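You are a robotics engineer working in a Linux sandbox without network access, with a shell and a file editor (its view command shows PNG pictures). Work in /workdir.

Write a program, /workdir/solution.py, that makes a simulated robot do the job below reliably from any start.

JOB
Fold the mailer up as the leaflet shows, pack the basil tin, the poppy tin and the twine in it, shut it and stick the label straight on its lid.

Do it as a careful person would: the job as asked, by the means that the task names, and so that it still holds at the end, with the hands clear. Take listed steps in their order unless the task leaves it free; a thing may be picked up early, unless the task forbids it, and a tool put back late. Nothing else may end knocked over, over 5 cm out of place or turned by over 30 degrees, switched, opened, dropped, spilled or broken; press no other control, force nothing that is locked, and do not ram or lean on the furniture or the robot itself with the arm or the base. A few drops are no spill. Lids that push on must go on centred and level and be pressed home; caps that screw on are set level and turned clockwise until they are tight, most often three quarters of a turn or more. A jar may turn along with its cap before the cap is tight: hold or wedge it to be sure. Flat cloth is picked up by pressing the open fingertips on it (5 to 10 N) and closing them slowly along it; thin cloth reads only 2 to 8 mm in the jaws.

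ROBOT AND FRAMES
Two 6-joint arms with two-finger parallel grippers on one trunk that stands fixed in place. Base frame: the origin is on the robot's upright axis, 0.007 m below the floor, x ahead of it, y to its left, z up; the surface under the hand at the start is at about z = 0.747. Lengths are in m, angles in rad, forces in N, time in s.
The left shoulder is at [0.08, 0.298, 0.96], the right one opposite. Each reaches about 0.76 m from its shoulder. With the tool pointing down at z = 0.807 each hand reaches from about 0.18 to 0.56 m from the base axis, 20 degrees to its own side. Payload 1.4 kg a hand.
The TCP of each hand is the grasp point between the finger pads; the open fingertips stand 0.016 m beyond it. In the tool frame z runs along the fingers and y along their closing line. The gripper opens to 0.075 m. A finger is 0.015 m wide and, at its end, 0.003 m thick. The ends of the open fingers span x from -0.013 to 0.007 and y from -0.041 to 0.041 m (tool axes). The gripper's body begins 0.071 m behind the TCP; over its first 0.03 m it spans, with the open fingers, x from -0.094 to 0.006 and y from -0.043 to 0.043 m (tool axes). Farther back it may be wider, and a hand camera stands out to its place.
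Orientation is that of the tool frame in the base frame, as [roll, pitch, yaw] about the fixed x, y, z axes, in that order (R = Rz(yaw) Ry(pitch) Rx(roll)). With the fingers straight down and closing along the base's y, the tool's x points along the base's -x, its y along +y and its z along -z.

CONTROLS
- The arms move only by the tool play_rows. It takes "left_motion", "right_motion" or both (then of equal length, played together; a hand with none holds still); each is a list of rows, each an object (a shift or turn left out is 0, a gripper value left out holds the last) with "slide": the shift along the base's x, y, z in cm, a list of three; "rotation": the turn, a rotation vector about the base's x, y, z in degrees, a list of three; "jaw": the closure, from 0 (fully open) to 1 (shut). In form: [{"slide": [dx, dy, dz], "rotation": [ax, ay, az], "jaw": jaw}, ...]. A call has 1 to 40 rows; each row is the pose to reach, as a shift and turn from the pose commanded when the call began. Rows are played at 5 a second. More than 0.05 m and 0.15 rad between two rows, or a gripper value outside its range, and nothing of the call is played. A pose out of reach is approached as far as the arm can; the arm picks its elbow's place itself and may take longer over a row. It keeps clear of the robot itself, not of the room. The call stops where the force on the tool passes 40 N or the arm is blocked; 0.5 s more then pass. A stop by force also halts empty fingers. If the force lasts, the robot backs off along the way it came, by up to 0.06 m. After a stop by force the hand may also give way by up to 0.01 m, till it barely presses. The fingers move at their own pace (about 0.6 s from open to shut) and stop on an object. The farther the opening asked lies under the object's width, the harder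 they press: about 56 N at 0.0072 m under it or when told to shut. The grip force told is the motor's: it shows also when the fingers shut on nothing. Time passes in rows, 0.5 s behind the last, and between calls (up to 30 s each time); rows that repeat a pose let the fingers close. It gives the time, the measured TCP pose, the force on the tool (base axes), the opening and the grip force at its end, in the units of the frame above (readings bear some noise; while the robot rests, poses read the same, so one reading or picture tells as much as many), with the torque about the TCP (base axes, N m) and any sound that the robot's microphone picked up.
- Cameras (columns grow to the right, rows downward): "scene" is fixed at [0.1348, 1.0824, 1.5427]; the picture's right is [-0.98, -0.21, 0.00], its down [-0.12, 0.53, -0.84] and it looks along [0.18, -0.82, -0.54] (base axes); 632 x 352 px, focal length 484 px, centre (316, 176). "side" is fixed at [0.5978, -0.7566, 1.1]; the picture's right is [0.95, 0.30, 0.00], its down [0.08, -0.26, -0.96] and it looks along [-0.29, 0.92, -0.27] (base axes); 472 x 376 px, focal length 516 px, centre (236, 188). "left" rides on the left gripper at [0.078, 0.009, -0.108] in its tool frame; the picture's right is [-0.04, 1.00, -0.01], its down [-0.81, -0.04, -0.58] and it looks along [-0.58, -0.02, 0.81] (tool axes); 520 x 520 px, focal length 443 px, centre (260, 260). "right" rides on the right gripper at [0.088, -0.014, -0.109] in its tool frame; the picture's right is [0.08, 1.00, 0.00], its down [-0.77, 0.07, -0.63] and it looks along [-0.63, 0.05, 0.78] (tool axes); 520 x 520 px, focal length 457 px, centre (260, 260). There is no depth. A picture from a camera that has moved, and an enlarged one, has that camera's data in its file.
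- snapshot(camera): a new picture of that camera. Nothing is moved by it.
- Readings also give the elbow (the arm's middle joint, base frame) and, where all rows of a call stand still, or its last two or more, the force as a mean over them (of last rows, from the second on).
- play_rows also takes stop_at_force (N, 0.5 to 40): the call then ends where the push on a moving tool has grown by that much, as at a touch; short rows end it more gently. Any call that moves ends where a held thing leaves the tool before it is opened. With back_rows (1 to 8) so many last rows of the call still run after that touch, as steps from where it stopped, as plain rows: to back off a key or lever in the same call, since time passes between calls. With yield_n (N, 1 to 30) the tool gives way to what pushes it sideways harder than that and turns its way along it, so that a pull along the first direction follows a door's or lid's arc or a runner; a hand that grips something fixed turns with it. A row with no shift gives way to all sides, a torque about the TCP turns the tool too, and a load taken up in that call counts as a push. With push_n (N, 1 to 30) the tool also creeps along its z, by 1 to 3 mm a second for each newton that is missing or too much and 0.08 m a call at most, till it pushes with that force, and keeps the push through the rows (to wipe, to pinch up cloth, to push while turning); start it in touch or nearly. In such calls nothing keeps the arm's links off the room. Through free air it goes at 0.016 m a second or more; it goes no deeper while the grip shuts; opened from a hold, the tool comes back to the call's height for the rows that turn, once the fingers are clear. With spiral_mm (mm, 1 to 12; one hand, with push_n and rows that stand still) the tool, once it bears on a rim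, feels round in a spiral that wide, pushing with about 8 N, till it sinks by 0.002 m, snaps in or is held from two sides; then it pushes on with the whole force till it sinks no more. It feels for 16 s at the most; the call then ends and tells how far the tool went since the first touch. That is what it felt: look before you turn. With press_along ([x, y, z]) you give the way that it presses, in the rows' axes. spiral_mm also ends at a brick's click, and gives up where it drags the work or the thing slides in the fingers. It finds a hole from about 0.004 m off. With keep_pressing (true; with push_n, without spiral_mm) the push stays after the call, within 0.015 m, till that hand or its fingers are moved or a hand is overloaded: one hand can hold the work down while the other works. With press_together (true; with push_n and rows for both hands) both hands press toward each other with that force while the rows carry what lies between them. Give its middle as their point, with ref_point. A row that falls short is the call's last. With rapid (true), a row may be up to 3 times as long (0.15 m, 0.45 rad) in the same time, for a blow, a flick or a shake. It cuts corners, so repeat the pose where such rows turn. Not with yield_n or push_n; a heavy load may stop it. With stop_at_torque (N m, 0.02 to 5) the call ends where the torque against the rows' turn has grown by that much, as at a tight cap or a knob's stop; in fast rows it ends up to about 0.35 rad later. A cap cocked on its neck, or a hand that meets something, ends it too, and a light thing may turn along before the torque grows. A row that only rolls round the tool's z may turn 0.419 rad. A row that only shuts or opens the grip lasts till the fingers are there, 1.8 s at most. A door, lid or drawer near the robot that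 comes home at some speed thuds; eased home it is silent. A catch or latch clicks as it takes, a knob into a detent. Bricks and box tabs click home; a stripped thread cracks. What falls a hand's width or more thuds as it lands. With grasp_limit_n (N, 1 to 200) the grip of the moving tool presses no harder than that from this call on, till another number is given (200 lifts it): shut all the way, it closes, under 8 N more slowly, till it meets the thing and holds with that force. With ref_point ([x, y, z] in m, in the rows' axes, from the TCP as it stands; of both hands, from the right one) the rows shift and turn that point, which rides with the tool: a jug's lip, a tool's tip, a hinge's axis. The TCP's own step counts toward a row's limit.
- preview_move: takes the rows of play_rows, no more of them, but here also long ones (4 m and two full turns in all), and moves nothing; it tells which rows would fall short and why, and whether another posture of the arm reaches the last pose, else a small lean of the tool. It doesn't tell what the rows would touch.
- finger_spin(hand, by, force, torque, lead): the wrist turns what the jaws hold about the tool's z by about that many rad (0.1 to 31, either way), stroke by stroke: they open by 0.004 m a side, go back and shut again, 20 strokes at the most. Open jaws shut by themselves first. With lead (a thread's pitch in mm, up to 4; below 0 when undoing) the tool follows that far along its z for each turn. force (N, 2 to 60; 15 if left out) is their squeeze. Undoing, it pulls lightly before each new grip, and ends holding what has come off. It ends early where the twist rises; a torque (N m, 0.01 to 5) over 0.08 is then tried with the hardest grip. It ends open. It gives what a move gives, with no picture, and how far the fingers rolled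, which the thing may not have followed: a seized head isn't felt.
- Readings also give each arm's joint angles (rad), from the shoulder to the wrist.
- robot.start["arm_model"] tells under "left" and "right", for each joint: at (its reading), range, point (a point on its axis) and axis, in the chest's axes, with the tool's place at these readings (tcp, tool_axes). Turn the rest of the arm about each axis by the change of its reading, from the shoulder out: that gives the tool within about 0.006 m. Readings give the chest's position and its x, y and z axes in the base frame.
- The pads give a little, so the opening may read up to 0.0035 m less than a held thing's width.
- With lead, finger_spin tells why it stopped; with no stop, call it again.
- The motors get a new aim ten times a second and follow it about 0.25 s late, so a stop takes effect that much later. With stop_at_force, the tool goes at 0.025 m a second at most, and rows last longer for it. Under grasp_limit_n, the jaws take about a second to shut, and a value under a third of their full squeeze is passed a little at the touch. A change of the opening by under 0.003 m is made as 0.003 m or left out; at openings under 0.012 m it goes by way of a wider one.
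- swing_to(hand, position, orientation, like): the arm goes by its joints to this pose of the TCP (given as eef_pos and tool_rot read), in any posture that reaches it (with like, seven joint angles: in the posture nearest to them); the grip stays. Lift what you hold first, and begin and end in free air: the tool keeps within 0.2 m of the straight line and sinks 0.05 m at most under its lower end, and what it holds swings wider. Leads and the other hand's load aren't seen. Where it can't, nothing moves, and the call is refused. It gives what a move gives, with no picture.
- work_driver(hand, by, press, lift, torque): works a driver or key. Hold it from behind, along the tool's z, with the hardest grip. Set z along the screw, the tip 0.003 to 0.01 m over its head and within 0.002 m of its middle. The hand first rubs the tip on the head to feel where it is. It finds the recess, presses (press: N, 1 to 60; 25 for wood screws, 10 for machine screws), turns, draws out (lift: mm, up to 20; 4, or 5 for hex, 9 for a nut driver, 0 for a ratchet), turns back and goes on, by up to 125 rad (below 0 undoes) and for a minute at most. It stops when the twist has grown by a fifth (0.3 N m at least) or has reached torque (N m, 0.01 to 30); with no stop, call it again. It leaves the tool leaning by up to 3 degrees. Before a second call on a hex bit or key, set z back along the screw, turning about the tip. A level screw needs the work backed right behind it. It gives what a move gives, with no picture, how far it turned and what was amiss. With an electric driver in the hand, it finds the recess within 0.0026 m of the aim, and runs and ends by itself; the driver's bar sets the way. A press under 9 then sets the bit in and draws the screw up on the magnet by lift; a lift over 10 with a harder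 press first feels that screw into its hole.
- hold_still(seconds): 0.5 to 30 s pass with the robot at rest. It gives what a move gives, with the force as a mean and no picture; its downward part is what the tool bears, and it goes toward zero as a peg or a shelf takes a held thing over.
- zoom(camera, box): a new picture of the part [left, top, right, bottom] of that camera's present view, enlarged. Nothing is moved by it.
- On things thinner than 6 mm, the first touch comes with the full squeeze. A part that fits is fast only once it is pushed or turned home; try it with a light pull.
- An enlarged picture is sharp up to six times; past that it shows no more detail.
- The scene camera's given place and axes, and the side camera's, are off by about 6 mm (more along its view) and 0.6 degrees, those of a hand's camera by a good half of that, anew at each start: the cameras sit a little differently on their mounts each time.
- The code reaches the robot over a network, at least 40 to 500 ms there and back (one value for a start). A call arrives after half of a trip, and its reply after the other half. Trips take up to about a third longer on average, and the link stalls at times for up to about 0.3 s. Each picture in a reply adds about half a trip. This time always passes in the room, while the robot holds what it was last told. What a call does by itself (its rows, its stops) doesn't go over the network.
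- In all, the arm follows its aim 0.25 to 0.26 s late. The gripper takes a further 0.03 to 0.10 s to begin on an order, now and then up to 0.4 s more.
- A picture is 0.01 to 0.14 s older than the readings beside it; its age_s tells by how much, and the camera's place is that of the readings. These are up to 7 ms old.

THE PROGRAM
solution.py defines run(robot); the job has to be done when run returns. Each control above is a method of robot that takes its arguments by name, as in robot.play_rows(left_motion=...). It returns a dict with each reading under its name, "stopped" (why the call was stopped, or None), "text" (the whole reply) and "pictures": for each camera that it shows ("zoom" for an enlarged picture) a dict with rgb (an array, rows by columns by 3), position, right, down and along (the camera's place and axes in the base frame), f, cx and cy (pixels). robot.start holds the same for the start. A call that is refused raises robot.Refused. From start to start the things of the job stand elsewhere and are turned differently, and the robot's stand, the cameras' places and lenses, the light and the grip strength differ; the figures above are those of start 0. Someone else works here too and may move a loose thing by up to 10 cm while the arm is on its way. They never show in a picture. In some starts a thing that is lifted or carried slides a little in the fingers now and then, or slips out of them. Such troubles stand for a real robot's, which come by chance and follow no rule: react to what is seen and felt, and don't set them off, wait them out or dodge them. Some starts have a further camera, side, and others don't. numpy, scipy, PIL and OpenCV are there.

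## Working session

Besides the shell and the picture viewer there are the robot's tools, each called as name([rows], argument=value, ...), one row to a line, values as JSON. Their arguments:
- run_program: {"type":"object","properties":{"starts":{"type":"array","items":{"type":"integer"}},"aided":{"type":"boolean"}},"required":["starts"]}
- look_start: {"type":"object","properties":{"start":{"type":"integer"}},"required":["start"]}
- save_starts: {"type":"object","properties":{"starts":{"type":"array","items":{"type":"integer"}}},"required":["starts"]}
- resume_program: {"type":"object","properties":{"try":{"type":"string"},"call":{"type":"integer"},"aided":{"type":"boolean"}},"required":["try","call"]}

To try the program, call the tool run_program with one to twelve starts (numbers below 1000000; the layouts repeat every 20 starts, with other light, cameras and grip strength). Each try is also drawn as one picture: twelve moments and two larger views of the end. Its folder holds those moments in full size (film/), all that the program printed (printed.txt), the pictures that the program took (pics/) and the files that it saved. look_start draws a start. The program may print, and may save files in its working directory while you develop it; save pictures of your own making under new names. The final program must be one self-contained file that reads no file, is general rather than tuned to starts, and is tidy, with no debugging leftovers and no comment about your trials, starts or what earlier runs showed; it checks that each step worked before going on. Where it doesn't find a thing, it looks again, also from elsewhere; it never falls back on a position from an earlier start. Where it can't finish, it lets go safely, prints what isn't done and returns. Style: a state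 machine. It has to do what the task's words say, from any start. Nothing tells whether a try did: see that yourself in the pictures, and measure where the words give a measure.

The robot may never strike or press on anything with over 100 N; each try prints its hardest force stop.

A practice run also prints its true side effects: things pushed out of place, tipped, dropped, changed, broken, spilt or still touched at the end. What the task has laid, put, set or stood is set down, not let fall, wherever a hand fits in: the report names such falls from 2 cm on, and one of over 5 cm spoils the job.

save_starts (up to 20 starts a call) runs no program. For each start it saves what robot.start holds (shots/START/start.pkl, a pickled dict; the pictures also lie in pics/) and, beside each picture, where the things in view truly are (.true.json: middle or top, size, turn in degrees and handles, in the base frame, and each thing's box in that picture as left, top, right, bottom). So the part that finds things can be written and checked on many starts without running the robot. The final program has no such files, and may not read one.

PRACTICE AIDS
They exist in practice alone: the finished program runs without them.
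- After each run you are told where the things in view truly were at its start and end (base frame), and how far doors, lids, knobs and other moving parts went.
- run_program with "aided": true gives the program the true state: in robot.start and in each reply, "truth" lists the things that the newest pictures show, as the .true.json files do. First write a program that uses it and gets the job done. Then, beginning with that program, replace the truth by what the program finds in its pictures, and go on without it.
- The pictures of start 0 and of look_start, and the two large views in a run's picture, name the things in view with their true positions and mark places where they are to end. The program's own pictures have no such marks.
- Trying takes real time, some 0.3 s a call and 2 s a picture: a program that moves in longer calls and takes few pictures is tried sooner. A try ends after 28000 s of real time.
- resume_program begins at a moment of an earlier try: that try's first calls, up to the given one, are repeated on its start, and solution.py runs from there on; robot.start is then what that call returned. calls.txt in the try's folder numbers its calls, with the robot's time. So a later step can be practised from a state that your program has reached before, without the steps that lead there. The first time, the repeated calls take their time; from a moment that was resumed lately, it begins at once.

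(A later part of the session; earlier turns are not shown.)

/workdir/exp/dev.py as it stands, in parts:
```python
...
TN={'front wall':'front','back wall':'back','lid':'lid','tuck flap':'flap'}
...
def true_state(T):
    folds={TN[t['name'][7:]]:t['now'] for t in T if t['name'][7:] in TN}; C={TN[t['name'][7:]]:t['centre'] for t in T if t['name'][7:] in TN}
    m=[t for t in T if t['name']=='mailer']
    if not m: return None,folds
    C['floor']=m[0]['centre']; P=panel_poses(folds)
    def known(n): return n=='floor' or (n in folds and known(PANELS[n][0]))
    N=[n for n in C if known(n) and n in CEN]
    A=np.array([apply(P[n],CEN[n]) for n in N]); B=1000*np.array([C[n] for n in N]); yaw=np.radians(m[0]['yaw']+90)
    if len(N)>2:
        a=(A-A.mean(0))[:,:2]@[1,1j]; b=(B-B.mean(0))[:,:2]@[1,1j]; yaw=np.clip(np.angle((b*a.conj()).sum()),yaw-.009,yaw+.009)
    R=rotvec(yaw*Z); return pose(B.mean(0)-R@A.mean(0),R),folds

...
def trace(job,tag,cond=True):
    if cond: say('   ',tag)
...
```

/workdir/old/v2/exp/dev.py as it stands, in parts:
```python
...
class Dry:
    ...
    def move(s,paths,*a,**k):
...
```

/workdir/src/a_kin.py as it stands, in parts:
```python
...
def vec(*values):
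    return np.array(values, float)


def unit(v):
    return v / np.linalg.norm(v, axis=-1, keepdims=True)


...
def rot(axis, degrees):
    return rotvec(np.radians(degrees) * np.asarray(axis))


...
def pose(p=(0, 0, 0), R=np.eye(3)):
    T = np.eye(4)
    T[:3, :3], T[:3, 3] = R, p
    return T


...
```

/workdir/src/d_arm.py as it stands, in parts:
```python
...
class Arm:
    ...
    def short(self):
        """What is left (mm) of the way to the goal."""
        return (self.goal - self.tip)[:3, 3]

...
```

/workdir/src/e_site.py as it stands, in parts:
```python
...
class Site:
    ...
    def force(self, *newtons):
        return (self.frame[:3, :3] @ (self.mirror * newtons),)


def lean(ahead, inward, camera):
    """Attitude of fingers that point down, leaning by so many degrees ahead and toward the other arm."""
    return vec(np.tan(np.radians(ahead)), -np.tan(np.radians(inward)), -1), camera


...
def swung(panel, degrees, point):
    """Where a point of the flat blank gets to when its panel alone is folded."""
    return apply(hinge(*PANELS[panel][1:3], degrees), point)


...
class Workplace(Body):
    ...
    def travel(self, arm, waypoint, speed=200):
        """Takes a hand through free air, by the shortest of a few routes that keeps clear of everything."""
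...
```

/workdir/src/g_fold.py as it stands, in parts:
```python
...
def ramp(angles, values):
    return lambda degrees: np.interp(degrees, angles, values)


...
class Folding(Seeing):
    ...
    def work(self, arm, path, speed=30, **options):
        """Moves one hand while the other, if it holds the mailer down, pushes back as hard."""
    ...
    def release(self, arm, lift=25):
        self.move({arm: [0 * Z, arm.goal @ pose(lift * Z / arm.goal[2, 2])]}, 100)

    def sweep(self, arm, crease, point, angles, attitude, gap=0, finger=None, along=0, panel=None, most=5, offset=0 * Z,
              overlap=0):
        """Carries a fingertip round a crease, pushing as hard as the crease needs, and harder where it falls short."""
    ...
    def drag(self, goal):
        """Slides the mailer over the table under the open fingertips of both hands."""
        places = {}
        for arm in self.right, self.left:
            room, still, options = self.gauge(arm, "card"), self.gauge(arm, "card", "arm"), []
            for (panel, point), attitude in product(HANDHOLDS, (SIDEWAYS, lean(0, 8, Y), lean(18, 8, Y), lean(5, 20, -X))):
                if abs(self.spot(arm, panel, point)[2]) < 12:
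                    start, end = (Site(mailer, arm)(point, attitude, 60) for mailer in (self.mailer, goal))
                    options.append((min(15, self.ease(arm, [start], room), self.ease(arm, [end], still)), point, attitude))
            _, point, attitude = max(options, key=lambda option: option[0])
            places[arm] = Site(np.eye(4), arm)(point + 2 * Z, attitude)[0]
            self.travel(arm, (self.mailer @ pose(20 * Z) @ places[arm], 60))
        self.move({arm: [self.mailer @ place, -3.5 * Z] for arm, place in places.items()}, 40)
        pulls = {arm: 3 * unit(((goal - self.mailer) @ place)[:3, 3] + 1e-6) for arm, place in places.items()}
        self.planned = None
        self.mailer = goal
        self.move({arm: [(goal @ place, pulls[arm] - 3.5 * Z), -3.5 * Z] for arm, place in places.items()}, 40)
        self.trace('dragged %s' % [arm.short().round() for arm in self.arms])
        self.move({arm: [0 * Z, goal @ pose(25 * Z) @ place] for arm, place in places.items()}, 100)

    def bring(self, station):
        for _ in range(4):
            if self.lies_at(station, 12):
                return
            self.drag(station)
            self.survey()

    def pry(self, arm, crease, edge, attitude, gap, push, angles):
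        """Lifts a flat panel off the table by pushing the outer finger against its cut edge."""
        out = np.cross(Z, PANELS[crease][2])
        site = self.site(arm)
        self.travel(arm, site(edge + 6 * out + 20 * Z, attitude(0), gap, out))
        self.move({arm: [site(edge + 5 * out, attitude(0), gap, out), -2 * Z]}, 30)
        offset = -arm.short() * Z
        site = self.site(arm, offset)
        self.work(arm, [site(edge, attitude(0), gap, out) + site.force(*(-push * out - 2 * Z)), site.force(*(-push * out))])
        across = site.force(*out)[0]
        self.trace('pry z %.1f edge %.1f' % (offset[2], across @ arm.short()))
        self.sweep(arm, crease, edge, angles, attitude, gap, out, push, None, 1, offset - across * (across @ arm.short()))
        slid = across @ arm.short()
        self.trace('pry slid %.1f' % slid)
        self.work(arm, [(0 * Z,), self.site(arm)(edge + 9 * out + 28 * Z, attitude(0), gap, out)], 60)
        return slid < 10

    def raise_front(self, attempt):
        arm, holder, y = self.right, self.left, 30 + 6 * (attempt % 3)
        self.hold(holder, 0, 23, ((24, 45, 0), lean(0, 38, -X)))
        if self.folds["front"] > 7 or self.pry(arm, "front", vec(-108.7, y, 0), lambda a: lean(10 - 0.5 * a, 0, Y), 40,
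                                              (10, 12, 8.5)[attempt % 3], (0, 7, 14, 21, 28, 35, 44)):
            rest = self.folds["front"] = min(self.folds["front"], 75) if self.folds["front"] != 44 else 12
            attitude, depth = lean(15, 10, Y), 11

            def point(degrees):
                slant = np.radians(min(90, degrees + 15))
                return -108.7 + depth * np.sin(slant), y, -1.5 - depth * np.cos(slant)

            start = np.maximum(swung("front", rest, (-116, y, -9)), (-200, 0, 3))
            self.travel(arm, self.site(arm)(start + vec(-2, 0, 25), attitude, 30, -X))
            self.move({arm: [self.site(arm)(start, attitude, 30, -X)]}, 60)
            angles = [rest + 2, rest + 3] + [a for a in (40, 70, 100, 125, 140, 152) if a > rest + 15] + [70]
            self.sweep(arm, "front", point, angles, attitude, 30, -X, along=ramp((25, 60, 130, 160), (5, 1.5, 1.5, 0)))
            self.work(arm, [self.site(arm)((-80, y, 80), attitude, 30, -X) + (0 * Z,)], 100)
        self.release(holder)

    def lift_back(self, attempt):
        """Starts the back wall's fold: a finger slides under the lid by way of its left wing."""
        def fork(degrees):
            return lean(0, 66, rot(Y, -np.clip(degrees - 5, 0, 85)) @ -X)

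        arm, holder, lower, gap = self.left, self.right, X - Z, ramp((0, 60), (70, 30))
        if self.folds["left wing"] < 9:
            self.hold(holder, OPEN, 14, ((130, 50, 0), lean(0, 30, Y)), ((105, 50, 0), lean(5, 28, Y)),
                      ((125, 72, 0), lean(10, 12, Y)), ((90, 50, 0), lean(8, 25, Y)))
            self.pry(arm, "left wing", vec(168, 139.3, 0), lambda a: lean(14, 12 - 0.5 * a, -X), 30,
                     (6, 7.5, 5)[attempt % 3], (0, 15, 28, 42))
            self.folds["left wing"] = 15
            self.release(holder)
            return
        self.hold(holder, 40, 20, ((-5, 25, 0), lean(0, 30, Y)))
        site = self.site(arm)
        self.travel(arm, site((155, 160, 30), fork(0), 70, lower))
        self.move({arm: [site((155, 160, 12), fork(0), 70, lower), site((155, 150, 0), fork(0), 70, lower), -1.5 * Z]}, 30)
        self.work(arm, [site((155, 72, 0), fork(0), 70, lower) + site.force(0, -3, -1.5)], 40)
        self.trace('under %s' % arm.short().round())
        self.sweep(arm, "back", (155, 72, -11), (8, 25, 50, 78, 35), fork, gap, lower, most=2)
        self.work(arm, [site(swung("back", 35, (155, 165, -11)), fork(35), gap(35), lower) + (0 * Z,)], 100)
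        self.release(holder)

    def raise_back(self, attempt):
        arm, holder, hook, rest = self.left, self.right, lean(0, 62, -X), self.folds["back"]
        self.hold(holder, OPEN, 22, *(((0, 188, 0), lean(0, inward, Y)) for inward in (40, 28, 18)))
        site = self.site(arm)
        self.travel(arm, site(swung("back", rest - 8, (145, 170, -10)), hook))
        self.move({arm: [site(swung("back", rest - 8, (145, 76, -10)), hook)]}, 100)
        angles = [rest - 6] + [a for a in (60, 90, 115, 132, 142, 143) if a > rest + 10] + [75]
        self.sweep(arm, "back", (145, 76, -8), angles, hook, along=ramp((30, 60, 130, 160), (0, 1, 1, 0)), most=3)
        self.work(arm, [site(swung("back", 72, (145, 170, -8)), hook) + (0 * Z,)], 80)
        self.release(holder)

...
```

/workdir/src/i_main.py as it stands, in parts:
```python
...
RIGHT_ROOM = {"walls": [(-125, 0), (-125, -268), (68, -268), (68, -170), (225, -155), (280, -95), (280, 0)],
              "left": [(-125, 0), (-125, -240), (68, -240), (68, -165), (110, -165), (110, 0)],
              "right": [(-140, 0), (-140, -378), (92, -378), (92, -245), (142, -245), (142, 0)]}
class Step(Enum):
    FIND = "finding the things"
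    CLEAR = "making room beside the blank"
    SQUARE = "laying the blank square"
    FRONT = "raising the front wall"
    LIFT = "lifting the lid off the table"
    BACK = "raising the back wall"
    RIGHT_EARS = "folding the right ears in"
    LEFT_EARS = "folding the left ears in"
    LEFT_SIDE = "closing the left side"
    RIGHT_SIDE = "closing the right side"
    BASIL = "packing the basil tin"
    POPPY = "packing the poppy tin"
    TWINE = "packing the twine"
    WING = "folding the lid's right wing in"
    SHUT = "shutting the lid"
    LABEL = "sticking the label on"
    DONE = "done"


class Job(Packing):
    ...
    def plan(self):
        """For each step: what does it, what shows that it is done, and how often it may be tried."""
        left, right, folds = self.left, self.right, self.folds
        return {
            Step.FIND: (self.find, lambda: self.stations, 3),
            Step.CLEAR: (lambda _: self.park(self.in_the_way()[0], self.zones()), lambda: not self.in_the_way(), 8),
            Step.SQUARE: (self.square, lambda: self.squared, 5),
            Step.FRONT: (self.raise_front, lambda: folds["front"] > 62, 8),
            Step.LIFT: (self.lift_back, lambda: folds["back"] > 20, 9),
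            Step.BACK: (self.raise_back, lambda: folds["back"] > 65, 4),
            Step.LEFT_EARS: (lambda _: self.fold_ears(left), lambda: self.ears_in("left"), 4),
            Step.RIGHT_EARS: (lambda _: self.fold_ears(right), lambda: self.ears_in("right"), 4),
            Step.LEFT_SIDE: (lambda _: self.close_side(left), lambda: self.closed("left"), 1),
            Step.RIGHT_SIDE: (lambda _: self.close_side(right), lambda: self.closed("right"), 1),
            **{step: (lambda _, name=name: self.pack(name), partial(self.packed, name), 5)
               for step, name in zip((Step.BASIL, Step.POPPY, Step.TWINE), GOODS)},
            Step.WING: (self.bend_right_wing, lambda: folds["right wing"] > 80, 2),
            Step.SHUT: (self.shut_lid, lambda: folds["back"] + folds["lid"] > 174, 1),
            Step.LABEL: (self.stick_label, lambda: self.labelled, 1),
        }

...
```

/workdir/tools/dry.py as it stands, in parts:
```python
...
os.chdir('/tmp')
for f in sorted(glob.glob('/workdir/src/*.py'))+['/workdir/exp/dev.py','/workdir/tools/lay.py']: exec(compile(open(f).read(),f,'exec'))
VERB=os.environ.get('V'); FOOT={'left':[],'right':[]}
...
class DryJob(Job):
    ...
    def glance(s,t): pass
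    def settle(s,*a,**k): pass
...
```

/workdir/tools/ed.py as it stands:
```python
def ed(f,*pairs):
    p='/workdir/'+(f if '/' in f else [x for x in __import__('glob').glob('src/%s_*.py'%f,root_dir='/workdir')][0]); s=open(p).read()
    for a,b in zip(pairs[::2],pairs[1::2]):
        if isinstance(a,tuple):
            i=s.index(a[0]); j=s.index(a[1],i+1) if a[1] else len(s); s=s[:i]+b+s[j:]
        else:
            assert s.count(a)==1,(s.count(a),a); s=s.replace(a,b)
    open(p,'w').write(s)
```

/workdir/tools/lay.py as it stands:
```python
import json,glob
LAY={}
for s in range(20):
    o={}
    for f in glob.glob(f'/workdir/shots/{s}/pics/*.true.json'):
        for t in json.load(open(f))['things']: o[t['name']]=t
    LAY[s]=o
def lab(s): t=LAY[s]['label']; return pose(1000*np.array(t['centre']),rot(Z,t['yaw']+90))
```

```bash
cd /workdir; cut -c1-200 runs/067_start11/trace.txt; cut -c1-260 runs/067_start0/trace.txt | head -40; du -sh runs/067*
```

```text
FIND #0 call 1 t 0
    scene 0.48 0.79 293
    r cal 1.0 0.3
    r cal 0.7 2.5 1.8 1.3 3.1 2.7
    l cal 1.4 1.5
    l cal 1.9 1.3 0.7 3.0 2.8 4.0
CLEAR #0 call 42 t 92
    poppy tin tilt 35 heading 0 gap 48.4 of 50.0 short [-1.  1.  1.]
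    poppy tin down, short [2. 1. 1.]
SQUARE #0 call 60 t 134
    dragged [array([-5.,  2., -2.]), array([-6.,  3., -6.])]
  survey [70] d [ 10 -13   0] 1.5  
    dragged [array([-0.,  4., -3.]), array([-5.,  5., -6.])]
  survey [80] d [ 6 -5  0] 0.5  
    l cal 1.2 3.6 1.6 1.1 2.0 1.0 4.8 2.3 x
    r cal 1.3 2.7 1.3 3.1 2.0 3.7 3.6 1.1 4.4
  survey [123] d [0 0 0] -0.0  
FRONT #0 call 123 t 289
    pry z -0.3 edge -0.8
    front 7:2.3/5 14:4.9/3 21:4.9/-37 28:2.9/-39 35:2.9/-42 44:2.9/-44
    pry slid 66.0
  survey [141] d [ 3 -1  0] 1.6  
FRONT #1 call 141 t 330
    front 15:0.6/-1 40:4.0/-26 70:3.9/-27 100:3.9/-17 125:3.9/-8 140:6.4/-8 152:6.4/-7 70:0.0/2
  survey [160] d [1 0 0] 0.4  
LIFT #0 call 160 t 374
    pry z -1.1 edge 0.7
    left wing 15:2.0/2 28:2.5/3 42:3.0/-4
    pry slid 2.8
  survey [175] d [0 0 0] 0.0  
LIFT #1 call 175 t 410
    under [-6. -9.  2.]
    back 25:2.1/8 50:3.7/1 78:4.0/-8 35:0.0/0
  survey [191] d [1 0 0] -0.2  
BACK #0 call 191 t 456
    back 60:1.3/1 90:2.7/4 115:3.4/2 132:3.9/-8 142:3.6/-0 143:3.5/-0 75:0.0/-2
  survey [209] d [-1  0  0] 0.3  LW=22
RIGHT_EARS #0 call 209 t 504
    dragged [array([ 4.,  2., -4.]), array([-3.,  3., -6.])]
  survey [219] d [ 0 -3  0] 1.3  
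    right back ear 60:0.6/1 110:0.8/-1 150:0.7/-2 151:0.3/1 70:0.0/-0
    right front ear 60:0.6/-2 110:0.2/0 150:0.2/-2 151:-0.1/-1 70:0.0/1
  survey [243] d [0 0 0] 0.1  RBE=81
RIGHT_EARS #1 call 243 t 588
    right front ear 60:0.6/-3 110:0.1/-0 150:0.1/-1 151:0.0/-0 70:0.0/1
  survey [259] d [0 0 0] -0.1  
RIGHT_EARS #2 call 259 t 625
    right front ear 60:0.6/-4 110:-0.1/0 150:-0.1/-0 151:-0.1/1 70:0.0/2
  survey [275] d [0 0 0] -0.1  
RIGHT_EARS #3 call 275 t 660
    right front ear 60:0.6/-3 110:0.1/-0 150:0.1/-0 151:0.0/1 70:0.0/0
  survey [291] d [0 0 0] 0.1  
FIND #0 call 1 t 0
    scene 0.32 0.72 259
    r cal 1.6 0.5
    r cal 0.2 1.9 1.9 2.2 15.0 3.5
    l cal 1.4 0.2
    l cal 0.5 1.3 2.6 0.4 x x
CLEAR #0 call 42 t 74
    basil tin tilt 20 heading 0 gap 42.8 of 44.0 short [-2.  1. -2.]
    basil tin down, short [ 2. -1. -1.]
CLEAR #1 call 63 t 108
    twine tilt 20 heading 0 gap 38.4 of 41.0 short [-2. -0. -1.]
    twine down, short [ 3.  2. -1.]
SQUARE #0 call 79 t 133
    dragged [array([-1., -2., -4.]), array([13., -3., -6.])]
  survey [89] d [-10   3   0] -3.6  
    l cal 0.7 1.5 1.2 1.7 0.2 6.9 x 1.4 2.7
    r cal 1.0 1.6 1.6 1.4 1.1 5.0 x 2.7 2.3
  survey [132] d [0 0 0] 0.0  
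FRONT #0 call 132 t 241
    pry z 2.9 edge 2.8
    front 7:2.3/2 14:4.9/1 21:4.9/-31 28:2.9/-31 35:2.9/-33 44:2.9/-35
    pry slid 56.4
  survey [150] d [0 0 0] 0.0  
FRONT #1 call 150 t 273
  [153] ["right hand out of reach, approached as far as the arm can: row 9 (row 9: the arm would meet the robot's body; short by 0.009 m and 0.0 rad)"]
  survey [164] d [0 2 0] -0.2  
FRONT #2 call 164 t 312
  [167] ["right hand out of reach, approached as far as the arm can: row 8 (row 8: the arm would meet the robot's body; short by 0.009 m and 0.0 rad)"]
  survey [178] d [0 1 0] -0.1  
FRONT #3 call 178 t 349
  [181] ["right hand out of reach, approached as far as the arm can: row 9 (row 9: the arm would meet the robot's body; short by 0.009 m and 0.0 rad)"]
  survey [192] d [0 2 0] -0.3  
FRONT #4 call 192 t 387
  [195] ["right hand out of reach, approached as far as the arm can: row 9 (row 9: the arm would meet the robot's body; short by 0.009 m and 0.0 rad)"]
  survey [206] d [0 1 0] -0.2  
FRONT #5 call 206 t 426
  [209] ["right hand out of reach, approached as far as the arm can: row 8 (row 8: the arm would meet the robot's body; short by 0.012 m and 0.0 rad)"]
  survey [220] d [0 1 0] -0.1  
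FRONT #6 call 220 t 463
  [223] ["right hand out of reach, approached as far as the arm can: row 9 (row 9: the arm would meet the robot's body; short by 0.011 m and 0.0 rad)"]
62M	runs/067_start0
73M	runs/067_start11
```

```bash
cd /workdir && ls -l --time-style=full-iso runs/067_start11/{calls.txt,film.png,pics/000_scene.png} runs/067_start0/{calls.txt,film.png,pics/000_scene.png} | awk '{print $7,$9}'; for r in 022 023 024 025 026 027 028 029 030 031 032 033 034 035; do echo "== $r"; sed -n '/^STATE=/,$p' runs/${r}_start11/solution.py | tail -n +3 | cut -c1-150 | head -7; grep -o " F=[-0-9]*" runs/${r}_start11/printed.txt | tr -d '\n'; echo; done
```

```text
00:00:00.000000000 runs/067_start0/calls.txt
00:00:00.000000000 runs/067_start0/film.png
00:00:00.000000000 runs/067_start0/pics/000_scene.png
00:00:00.000000000 runs/067_start11/calls.txt
00:00:00.000000000 runs/067_start11/film.png
00:00:00.000000000 runs/067_start11/pics/000_scene.png
== 022
def steps(job):
    R,L=job.arms; r,l=sites(job); mv=job.move; S=lambda t: see(job,t,'side',(50,-30,60),380)
    hold=lean(0,30,Y); ear='left back ear'
    pry=lambda p,t: l(p,lean(0,t,-X),30,Y)
    mv({R:[r((-8,40,120),hold,75),r((-8,40,20),hold,75)],L:[pry((76,158,120),12),pry((76,158,20),12)]},150)
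    mv({R:[r((-8,40,1.5),hold,75),-16*Z],L:[pry((76,157,-1.5),12),-2*Z]},30)
    mv({L:[pry((76,151.3,-1.5),12)+l.force(0,-5,-2)],R:[r.force(0,-3,-16)]},20)

== 023
def steps(job):
    R,L=job.arms; r,l=sites(job); mv=job.move; S=lambda t: see(job,t,'side',(50,-30,60),380)
    hold=lean(0,30,Y); wing='left wing'
    pry=lambda p,t: l(p,lean(12,t,-X),30,Y)
    mv({R:[r((130,50,120),hold,75),r((130,50,20),hold,75)],L:[pry((168,146,100),12),pry((168,146,20),12)]},150)
    mv({R:[r((130,50,1.5),hold,75),-14*Z],L:[pry((168,145,-1.5),12),-2*Z]},30)
    mv({L:[pry((168,139.3,-1.5),12)+l.force(0,-5,-2)],R:[r.force(0,-3,-14)]},20)

== 024
def steps(job):
    R,L=job.arms; r,l=sites(job); mv=job.move; S=lambda t: see(job,t,'side',(20,-30,60),400)
    print(L.give())
    hook=lean(0,55,-X)
    mv({L:[l(swung('back',a,(122,97,-8)),hook) for a in (50,35,20)]+[l((122,100,3),hook)]},40); S('down')
    mv({L:[l((116,76,3),hook)]},30); job.settle(L); S('under')
    f=2

== 025
    R,L=job.arms; r,l=sites(job); mv=job.move; S=lambda t: see(job,t,'side',(20,0,60),440)
    hold=lean(0,30,Y); wing='left wing'
    pry=lambda p,t: l(p,lean(12,t,-X),30,Y)
    mv({R:[r((130,50,120),hold,75),r((130,50,20),hold,75)],L:[pry((168,146,100),12),pry((168,146,20),12)]},150)
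    mv({R:[r((130,50,1.5),hold,75),-14*Z],L:[pry((168,145,-1.5),12),-2*Z]},30)
    mv({L:[pry((168,139.3,-1.5),12)+l.force(0,-5,-2)],R:[r.force(0,-3,-14)]},20)
    sweep(job,L,wing,(168,139.3,-1),(0,20,32),lambda a:lean(12,12-0.6*a,-X),30,Y,along=5,extra=1,S=S)

== 026
    R,L=job.arms; r,l=sites(job); mv=job.move; S=lambda t: see(job,t,'side',(-20,0,50),380)
    y=-30; att=lambda t: lean(t,15,Y); pry=lambda p,t=12: l(p,att(t),24,-X)
    mv({L:[l((100,200,140),lean(0,30,-X)),l((0,200,140),lean(0,15,vec(-1,1,0))),pry((-90,100,90)),pry((-115,y,20))]},200)
    mv({L:[pry((-115,y,0)),-2*Z]},30); S('landed')
    mv({L:[pry((-108.7,y,0))+l.force(5.5,0,-2)],R:[r.force(-3,0,-25)]},20)
    sweep(job,L,'front',(-108.7,y,0.5),(0,20,38),lambda a:att(12-0.5*a),24,-X,along=5.5,extra=1,S=S)
    mv({L:[pry(swung('front',25,(-110,y,0)),0)+(0*Z,),pry((-118,y,15)),pry((-115,y,2))]},40); S('off')

== 027
    R,L=job.arms; r,l=sites(job); mv=job.move; S=lambda t: see(job,t,'side',(-20,0,50),380)
    y=-30; att=lambda t: lean(t,15,Y); pry=lambda p,t=12: l(p,att(t),24,-X)
    mv({L:[l((80,220,70),lean(0,35,vec(-1,1,0))),l((0,210,40),FAR,75),l((0,188,20),FAR,75)]},200)
    drag(job,pose((390,0,job.mailer[2,3]))); S('dragged'); r,l=sites(job)
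    mv({L:[0*Z,l((0,188,25),FAR,75),pry((-90,100,40)),pry((-115,y,20))]},200)
    mv({L:[pry((-115,y,0)),-2*Z],R:[r((0,188,1.5),FAR,75),-25*Z]},30); S('landed')
    mv({L:[pry((-108.7,y,0))+l.force(5.5,0,-2)],R:[r.force(-3,0,-25)]},20)
 F=1
== 028
    R,L=job.arms; r,l=sites(job); mv=job.move; S=lambda t: see(job,t,'side',(-20,0,50),380)
    y=30; att=lambda t: lean(t,15,Y); pry=lambda p,t=12: l(p,att(t),24,-X)
    mv({L:[pry((-90,150,120)),pry((-115,y,20))],R:[r((75,100,120),FAR,75),r((75,30,20),FAR,75)]},200)
    mv({L:[pry((-115,y,0)),-2*Z],R:[r((75,30,4),FAR,75),-22*Z]},30); S('landed')
    mv({L:[pry((-108.7,y,0))+l.force(5.5,0,-2)],R:[r.force(-2,0,-22)]},20); S('push')
    sweep(job,L,'front',(-108.7,y,0.5),(0,20,38),lambda a:att(12-0.5*a),24,-X,along=5.5,extra=1,S=S)
    mv({L:[pry(swung('front',25,(-110,y,0)),0)+(0*Z,),pry((-118,y,15)),pry((-115,y,5))]},40); S('off')

== 029
    R,L=job.arms; r,l=sites(job); mv=job.move; y=35
    def S(t):
        see(job,t,'side',(-103,-y,8),60); d=(inv(job.mailer)@L.tip)[:3,2]; print('    lean',np.degrees(np.arctan(d[:2]/-d[2])))
    mv({L:[l((-90,150,120),lean(12,5,Y),40),l((-100,y,30),lean(12,5,Y),40)],R:[r((75,100,120),FAR,75),r((75,30,20),FAR,75)]},200)
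    mv({R:[r((75,30,4),FAR,75),-25*Z]},30)
    for t,push in ((12,9),(20,9)):
        pry=lambda p: l(p,lean(t,0,Y),40,-X)
 F=3 F=6
== 030
    R,L=job.arms; r,l=sites(job); mv=job.move; S=lambda t: see(job,t,'side',(-20,0,50),380)
    mv({a:[s((0,188,120),FAR,75),s((0,188,20),FAR,75)] for a,s in zip(job.arms,sites(job))},200)
    drag(job,pose((382,0,job.mailer[2,3]))); S('dragged'); r,l=sites(job)
    y=30; att=lambda t: lean(t,5,Y); pry=lambda p,t=15: l(p,att(t),30,-X)
    mv({L:[0*Z,l((0,188,25),FAR,75),pry((-115,y,20))],R:[0*Z,r((0,188,25),FAR,75),r((80,30,20),FAR,75)]},200)
    mv({L:[pry((-114,y,0)),-2*Z],R:[r((80,30,4),FAR,75),-20*Z]},30); S('landed'); save(job,'landed')
    mv({L:[pry((-108.7,y,0))+l.force(7,0,-2),l.force(7,0,0)],R:[r.force(-2,0,-20)]*2},20); S('push'); off=-L.short(); print(off)
 F=8
== 031
    rng=np.random.default_rng(1); L,R=job.arms; data=[]
    def row(a,T,gap): return {"slide":((T[:3,3]-a.aim[:3,3])/10).tolist(),"rotation":np.degrees(rot_log(T[:3,:3]@a.aim[:3,:3].T)).tolist(),"jaw":1-gap
    def att(a):
        cam=[-X,Y,vec(-1,1,0)][rng.integers(3)]
        return Site(np.eye(4),a)((0,0,0),lean(rng.uniform(-10,30),rng.uniform(-5,50 if cam[0] else 35),cam))[0][:3,:3]
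    ok=lambda a,T:(q:=a.chain.inverse(T)) is not None and a.chain.margin(q)>0.05
    while len(data)<220:

== 032
    R,L=job.arms; r,l=sites(job); mv=job.move; S=lambda t: see(job,t,'side',(-20,0,50),380)
    y=40; att=lambda t: lean(t,15,Y); pry=lambda p,t=15: l(p,att(t),30,-X); hold=lean(0,35,-X)
    mv({L:[0*Z,pry((-115,y,20)),pry((-115,y,20))],R:[0*Z,r((80,50,30),FAR,75),r((30,50,20),hold)]},200)
    mv({L:[pry((-114,y,0)),-2*Z],R:[r((30,50,3),hold),-22*Z]},30); S('landed')
    mv({L:[pry((-108.7,y,0))+l.force(7,0,-2),l.force(7,0,0)]},20); S('push'); off=-L.short(); print(off)
    sweep(job,L,'front',(-108.7,y,0),(0,20,38),lambda a:att(15-0.6*a),30,-X,along=7,extra=1.5,S=S,off=off)
    mv({L:[pry(swung('front',25,(-110,y,0)),0)+(0*Z,),pry((-118,y,15)),pry((-115,y,5))]},40); S('off')

== 033
    R,L=job.arms; r,l=sites(job); mv=job.move; y=35; hold=lean(0,35,-X)
    mv({L:[0*Z]+[l((-115,y,20),lean(10,0,Y),40,-X)]*2,R:[0*Z,r((80,50,30),FAR,75),r((30,20,20),hold)]},200)
    mv({R:[r((30,20,3),hold),-24*Z]},30)
    for push in (3,5,7):
      for gap,t,inw in ((75,6,0),(50,10,0),(40,15,0),(40,22,0),(50,10,10),(50,10,20)):
        off=0*Z; pry=lambda p: l(p+off,lean(t,inw,Y),gap,-X); rel=lambda: -job.mailer[:3,:3].T@L.short()
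        mv({L:[pry((-114,y,15))+(0*Z,)]},100); mv({L:[pry((-113,y,0)),-2*Z]},30); o0=rel(); off=off+rel()*Z
 F=1
== 034
    R,L=job.arms; r,l=sites(job); mv=job.move; S=lambda t: see(job,t,'side',(-20,0,50),380)
    y=35; off=0*Z; pry=lambda p,t=7: l(p+off,lean(t,0,Y),65,-X); hold=lean(0,35,-X); rel=lambda: -job.mailer[:3,:3].T@L.short()
    mv({L:[0*Z,pry((-115,y,20)),pry((-115,y,20))],R:[0*Z,r((80,50,30),FAR,75),r((30,45,20),hold)]},200)
    mv({L:[pry((-113,y,0)),-2*Z],R:[r((30,45,3),hold),-24*Z]},30); off=rel()*Z
    mv({L:[pry((-108.7,y,0))+l.force(6.5,0,-2),l.force(6.5,0,0)]},20); off=off+rel(); S('push'); print(off)
    sweep(job,L,'front',(-108.7,y,0),(0,10,22,36),lambda a:lean(7-0.5*a,0,Y),65,-X,along=6.5,extra=1.5,S=S,off=off*(1,-1,1))
    mv({L:[pry(swung('front',25,(-110,y,0)),0)+(0*Z,),pry((-118,y,15))]},40); S('off')

== 035
    R,L=job.arms; r,l=sites(job); mv=job.move; y=35; hold=lean(0,35,-X)
    S=lambda t: see(job,t,'side',(-100,-y,15),70)
    mv({L:[0*Z]+[l((-115,y,20),lean(10,0,Y),40,-X)]*2,R:[0*Z,r((80,50,30),FAR,75),r((30,25,20),hold)]},200)
    mv({R:[r((30,25,3),hold),-24*Z]},30)
    for push,co in ((6.5,0.5),(6.5,0)):
        off=0*Z; pry=lambda p,t=7: l(p+off,lean(t,0,Y),65,-X); rel=lambda: -job.mailer[:3,:3].T@L.short()
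        mv({L:[pry((-114,y,15))+(0*Z,)]},100); mv({L:[pry((-113,y,0)),-2*Z]},30); off=off+rel()*Z
 F=2 F=5 F=6 F=8 F=10 F=-0 F=2 F=4 F=6 F=8 F=11 F=0
```

```bash
cd /workdir && python3 - <<'E'
exec(open('/workdir/tools/ed.py').read())
ed('g',('    def raise_front','    def lift_back'),'','    def raise_back(','''    def raise_front(self, attempt):
        """Pushing the lifted lid down rocks the front up, so that a fingertip gets under its edge."""
        def point(degrees):
            slant, depth = np.radians(min(90, degrees + 23)), np.interp(degrees, (32, 67), (17, 12))
            return -108.7 + depth * np.sin(slant), 32, -3 - depth * np.cos(slant)

        self.bring(self.stations["left"])
        arm, holder, rest, attitude = self.right, self.left, self.folds["front"], lean(33, 10, Y)
        site, first = self.site(arm), max(32, rest - 5)
        start = swung("front", first, point(first))
        self.travel(arm, site(start + vec(-26, 0, 20), attitude))
        self.move({arm: [site(start - 24 * X, attitude)]})
        if rest < 32:
            rock = [self.site(holder)(swung("back", self.folds["back"] + turn, (170, 40, 5)), lean(25, 25, -X))
                    for turn in (10, 0, -9, -18)]
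            self.travel(holder, rock[0])
            self.move({holder: rock})
            self.glance('rocked')
        self.move({arm: [site(start, attitude)]}, 40)
        self.settle(arm, tolerance=2)
        self.glance('under')
        above, on = (self.site(holder)((18, 45, z), lean(8, 38, -X)) for z in (60, 3))
        self.travel(holder, above)
        self.move({holder: [on]})
        self.glance('on')
        self.move({holder: [vec(-3, 0, -23)], arm: [site.force(*rot(Y, first) @ (4, 0, 3 * (rest < 25)))]}, 40)
        self.glance('held')
        self.folds["front"] = max(20, rest / 0.58 + 12)
        angles = [first] + [a for a in (50, 75, 100, 125, 140, 152) if a > first + 10] + [70]
        self.sweep(arm, "front", point, angles, attitude, along=ramp((30, 65, 130, 160), (4.5, 1.5, 1.5, 0)))
        self.work(arm, [site((-85, 32, 70), attitude) + (0 * Z,)], 100)
        self.release(holder)

    def raise_back(''','''        pulls = {arm: 3 * unit(((goal - self.mailer) @ place)[:3, 3] + 1e-6) for arm, place in places.items()}''',
'''        pulls = {arm: 4 * unit(((goal - self.mailer) @ place)[:3, 3] + 1e-6) for arm, place in places.items()}''',
'''[(goal @ place, pulls[arm] - 3.5 * Z), -3.5 * Z] for arm, place in places.items()}, 40)''','''[(pose(pulls[arm]) @ goal @ place, pulls[arm] - 3.5 * Z), (goal @ place, -3.5 * Z)]
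                   for arm, place in places.items()}, 40)''',
'''        slid = across @ arm.short()
        self.trace('pry slid %.1f' % slid)
''','','        return slid < 10\n','')
ed('i','''    FRONT = "raising the front wall"
    LIFT = "lifting the lid off the table"
''','''    LIFT = "lifting the lid off the table"
    FRONT = "raising the front wall"
''','(-125, -240), (68, -240), (68, -165), (110, -165), (110, 0)]','(-125, -268), (68, -268), (68, -165), (110, -160), (175, -150),\n                       (235, -95), (235, 0)]','folds["back"] > 20','folds["back"] > 22')
ed('exp/dev.py',"    m=[t for t in T if t['name']=='mailer']\n","""    m=[t for t in T if t['name']=='mailer']
    for t in T if m else []:
        n=TN.get(t['name'][7:],''); wall=n.split()[1] if n.endswith('ear') else None
        if wall and wall not in folds and not m[0]['tilt']:
            a=rot(Z,-m[0]['yaw']-90)@t['axis']*(1 if n[0]=='l' else -1); folds[wall]=np.degrees(np.arctan2(a[2]*(1 if wall=='back' else -1),a[0]))
""")
E
python3 tools/dry.py 0 16 | cut -c1-300; ls runs/067_start11/*.pkl; ./mk "STATE='/workdir/runs/067_start11/state_123_FRONT.pkl'; steps=lambda job: job.run(Step.LIFT); GLANCE='^FRONT|^BACK'; VIEW[:]='side',(30,0,60),400; STOP='RIGHT_EARS'"
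```

```text
0 332,15,0 372,15,0 372,50,-3 b[455 370] t[560 370] CLEAR2 LIFT2
     RIGHT_EARS/sweep l:hands=-10 r:hands=-10 | LEFT_EARS/sweep l:hands=-10 r:hands=-10 | LABEL/stick_label l:hands=-15
16 332,85,0 372,85,-3 372,125,-15 BACKl~4 LEFT_EARSl~17 LIFT2
     FRONT/raise_front r:stand=-0 | RIGHT_EARS/sweep l:hands=-10 r:hands=-10 | LEFT_EARS/sweep l:hands=-10 r:hands=-10 | RIGHT_SIDE/travel r:stand=-1 | RIGHT_SIDE/roll_side r:stand=-1 | LABEL/stick_label l:hands=-20
runs/067_start11/log.pkl
runs/067_start11/state_123_FRONT.pkl
runs/067_start11/state_141_FRONT.pkl
runs/067_start11/state_160_LIFT.pkl
runs/067_start11/state_175_LIFT.pkl
runs/067_start11/state_191_BACK.pkl
runs/067_start11/state_1_FIND.pkl
runs/067_start11/state_209_RIGHT_EARS.pkl
runs/067_start11/state_243_RIGHT_EARS.pkl
runs/067_start11/state_259_RIGHT_EARS.pkl
runs/067_start11/state_275_RIGHT_EARS.pkl
runs/067_start11/state_42_CLEAR.pkl
runs/067_start11/state_60_SQUARE.pkl
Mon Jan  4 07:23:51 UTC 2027
```

resume_program(try="067_start11", call=123, aided=true)

```text
start 11: the program ran to its end; ended at 707 s after 141 calls; force stops 0; side effects: none; picture: runs/068_start11/film.png
truly, at the start (base frame, m): mailer middle [0.361, -0.058, 0.743], turned -74.0 degrees; basil tin middle [0.692, 0.145, 0.751], turned -6.0 degrees; mailer inside top [0.365, -0.057, 0.744], turned -74.0 degrees; poppy tin middle [0.63, 0.215, 0.751], turned 133.0 degrees; twine middle [0.678, 0.315, 0.751], turned 63.0 degrees; label middle [0.569, -0.436, 0.816], turned -69.0 degrees; mailer right outer wall middle [0.398, -0.184, 0.743], turned to -0.0 degrees (shut 90.0, open 0.0); mailer right front ear middle [0.319, -0.2, 0.743], turned to -0.0 degrees (shut 90.0, open 0.0); mailer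 right wall top middle [0.406, -0.214, 0.743], turned to 0.0 degrees (shut 90.0, open 0.0); mailer right inner wall middle [0.415, -0.243, 0.743], turned to 0.0 degrees (shut 90.0, open 0.0); mailer front wall middle [0.283, -0.081, 0.743], turned to -0.0 degrees (shut 90.0, open 0.0); mailer right back ear middle [0.472, -0.154, 0.743], turned to 0.0 degrees (shut 90.0, open 0.0); mailer back wall middle [0.439, -0.035, 0.743], turned to -0.0 degrees (shut 90.0, open 0.0); mailer right lid wing middle [0.548, -0.12, 0.743], turned to 0.0 degrees (shut 90.0, open 0.0); mailer lid middle [0.516, -0.013, 0.743], turned to -0.0 degrees (shut 90.0, open 0.0); mailer left front ear middle [0.249, 0.037, 0.743], turned to -0.0 degrees (shut 90.0, open 0.0)
truly, at the end (base frame, m): mailer middle [0.369, -0.008, 0.743], turned -90.0 degrees; basil tin middle [0.692, 0.145, 0.751], turned -6.0 degrees; mailer inside top [0.373, -0.008, 0.744], turned -90.0 degrees; poppy tin middle [0.444, 0.314, 0.751], turned 134.0 degrees; twine middle [0.678, 0.315, 0.751], turned 63.0 degrees; label middle [0.569, -0.436, 0.816], turned -69.0 degrees; mailer right inner wall middle [0.371, -0.2, 0.743], turned to 0.0 degrees (shut 90.0, open 0.0); mailer right wall top middle [0.37, -0.17, 0.743], turned to -0.0 degrees (shut 90.0, open 0.0); mailer left inner wall middle [0.368, 0.184, 0.743], turned to 0.0 degrees (shut 90.0, open 0.0); mailer right front ear middle [0.29, -0.132, 0.743], turned to 0.0 degrees (shut 90.0, open 0.0); mailer right outer wall middle [0.37, -0.139, 0.743], turned to 0.0 degrees (shut 90.0, open 0.0); mailer left wall top middle [0.368, 0.154, 0.743], turned to -0.0 degrees (shut 90.0, open 0.0); mailer left front ear middle [0.288, 0.115, 0.743], turned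 to 0.0 degrees (shut 90.0, open 0.0); mailer left outer wall middle [0.368, 0.123, 0.743], turned to 0.0 degrees (shut 90.0, open 0.0); mailer right back ear middle [0.446, -0.131, 0.757], turned to 0.0 degrees (shut 90.0, open 0.0); label feeder middle [0.607, -0.422, 0.779], turned -69.0 degrees
truly, parts that move: mailer right outer wall turns from 90 (shut) to 0 (open) degrees: -0 at the start, -0 to -0 on the way, 0 at the end; mailer right front ear turns from 90 (shut) to 0 (open) degrees: -0 at the start, -0 to -0 on the way, 0 at the end; mailer right wall top turns from 90 (shut) to 0 (open) degrees: 0 at the start, -0.1 to 0 on the way, -0 at the end; mailer right inner wall turns from 90 (shut) to 0 (open) degrees: 0 at the start, 0 to 0.1 on the way, 0 at the end; mailer front wall turns from 90 (shut) to 0 (open) degrees: -0 at the start, -0 to -0 on the way, 0 at the end; mailer right back ear turns from 90 (shut) to 0 (open) degrees: 0 at the start, 0 to 0 on the way, 0 at the end; mailer back wall turns from 90 (shut) to 0 (open) degrees: -0 at the start, -0 to 77 on the way, 31.6 at the end; mailer right lid wing turns from 90 (shut) to 0 (open) degrees: 0 at the start, 0 to 0.1 on the way, 0.1 at the end
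Trouble in raising the front wall: a move ended early: out of reach
Trouble in raising the front wall: a move ended early: out of reach
Trouble in raising the front wall: a move ended early: out of reach
Trouble in raising the front wall: a move ended early: out of reach
Trouble in raising the front wall: a move ended early: out of reach
Trouble in raising the front wall: a move ended early: out of reach
Trouble in raising the front wall: a move ended early: out of reach
Trouble in raising the front wall: a move ended early: out of reach
Not done: raising the front wall; raising the back wall; folding the right ears in; folding the left ears in; closing the left side; closing the right side; packing the basil tin; packing the poppy tin; packing the twine; folding the lid's right wing in; shutting the lid; sticking the label on
LIFT2 FRONT8
```

```bash
cd /workdir; R=$(ls -d runs/* | tail -1); cut -c1-200 $R/trace.txt; ./last 5 380 '4,26p'
```

```text
LIFT #0 call 123 t 0
    pry z -1.1 edge 1.0
    left wing 15:2.0/1 28:2.3/3 42:2.9/-1
  survey [138] d [0 0 0] 0.0  
LIFT #1 call 138 t 326
    under [-7. -8. -0.]
    back 25:2.1/10 50:4.1/-0 78:4.0/-7 35:0.0/0
  survey [154] d [0 0 0] -0.2  B=34
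FRONT #0 call 154 t 373
    dragged [array([-10.,   0.,  -4.]), array([-9.,  2., -7.])]
  survey [164] d [ 6 -1  0] 0.4  B=31
  [165] ["right hand out of reach, approached as far as the arm can: row 10 (row 10: the arm would meet the robot's body; short by 0.003 m and 0.017 rad)"]
  survey [176] d [0 0 0] -0.0  
FRONT #1 call 176 t 429
  [177] ["right hand out of reach, approached as far as the arm can: row 21 (row 21: the arm would meet the robot's body; short by 0.015 m and 0.0 rad)"]
  survey [188] d [0 0 0] -0.0  
FRONT #2 call 188 t 466
  [189] ["right hand out of reach, approached as far as the arm can: row 21 (row 21: the arm would meet the robot's body; short by 0.011 m and 0.0 rad)"]
  survey [200] d [0 0 0] -0.0  
FRONT #3 call 200 t 505
  [201] ["right hand out of reach, approached as far as the arm can: row 21 (row 21: the arm would meet the robot's body; short by 0.013 m and 0.0 rad)"]
  survey [212] d [0 0 0] -0.0  
FRONT #4 call 212 t 543
  [213] ["right hand out of reach, approached as far as the arm can: row 10 (row 10: the arm would meet the robot's body; short by 0.003 m and 0.017 rad)"]
  survey [224] d [0 0 0] -0.0  
FRONT #5 call 224 t 578
  [225] ["right hand out of reach, approached as far as the arm can: row 21 (row 21: the arm would meet the robot's body; short by 0.01 m and 0.0 rad)"]
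  survey [236] d [0 0 0] -0.0  
FRONT #6 call 236 t 616
  [237] ["right hand out of reach, approached as far as the arm can: row 21 (row 21: the arm would meet the robot's body; short by 0.013 m and 0.0 rad)"]
  survey [248] d [0 0 0] -0.0  
FRONT #7 call 248 t 654
  [249] ["right hand out of reach, approached as far as the arm can: row 21 (row 21: the arm would meet the robot's body; short by 0.013 m and 0.0 rad)"]
  survey [260] d [0 0 0] -0.0  
```

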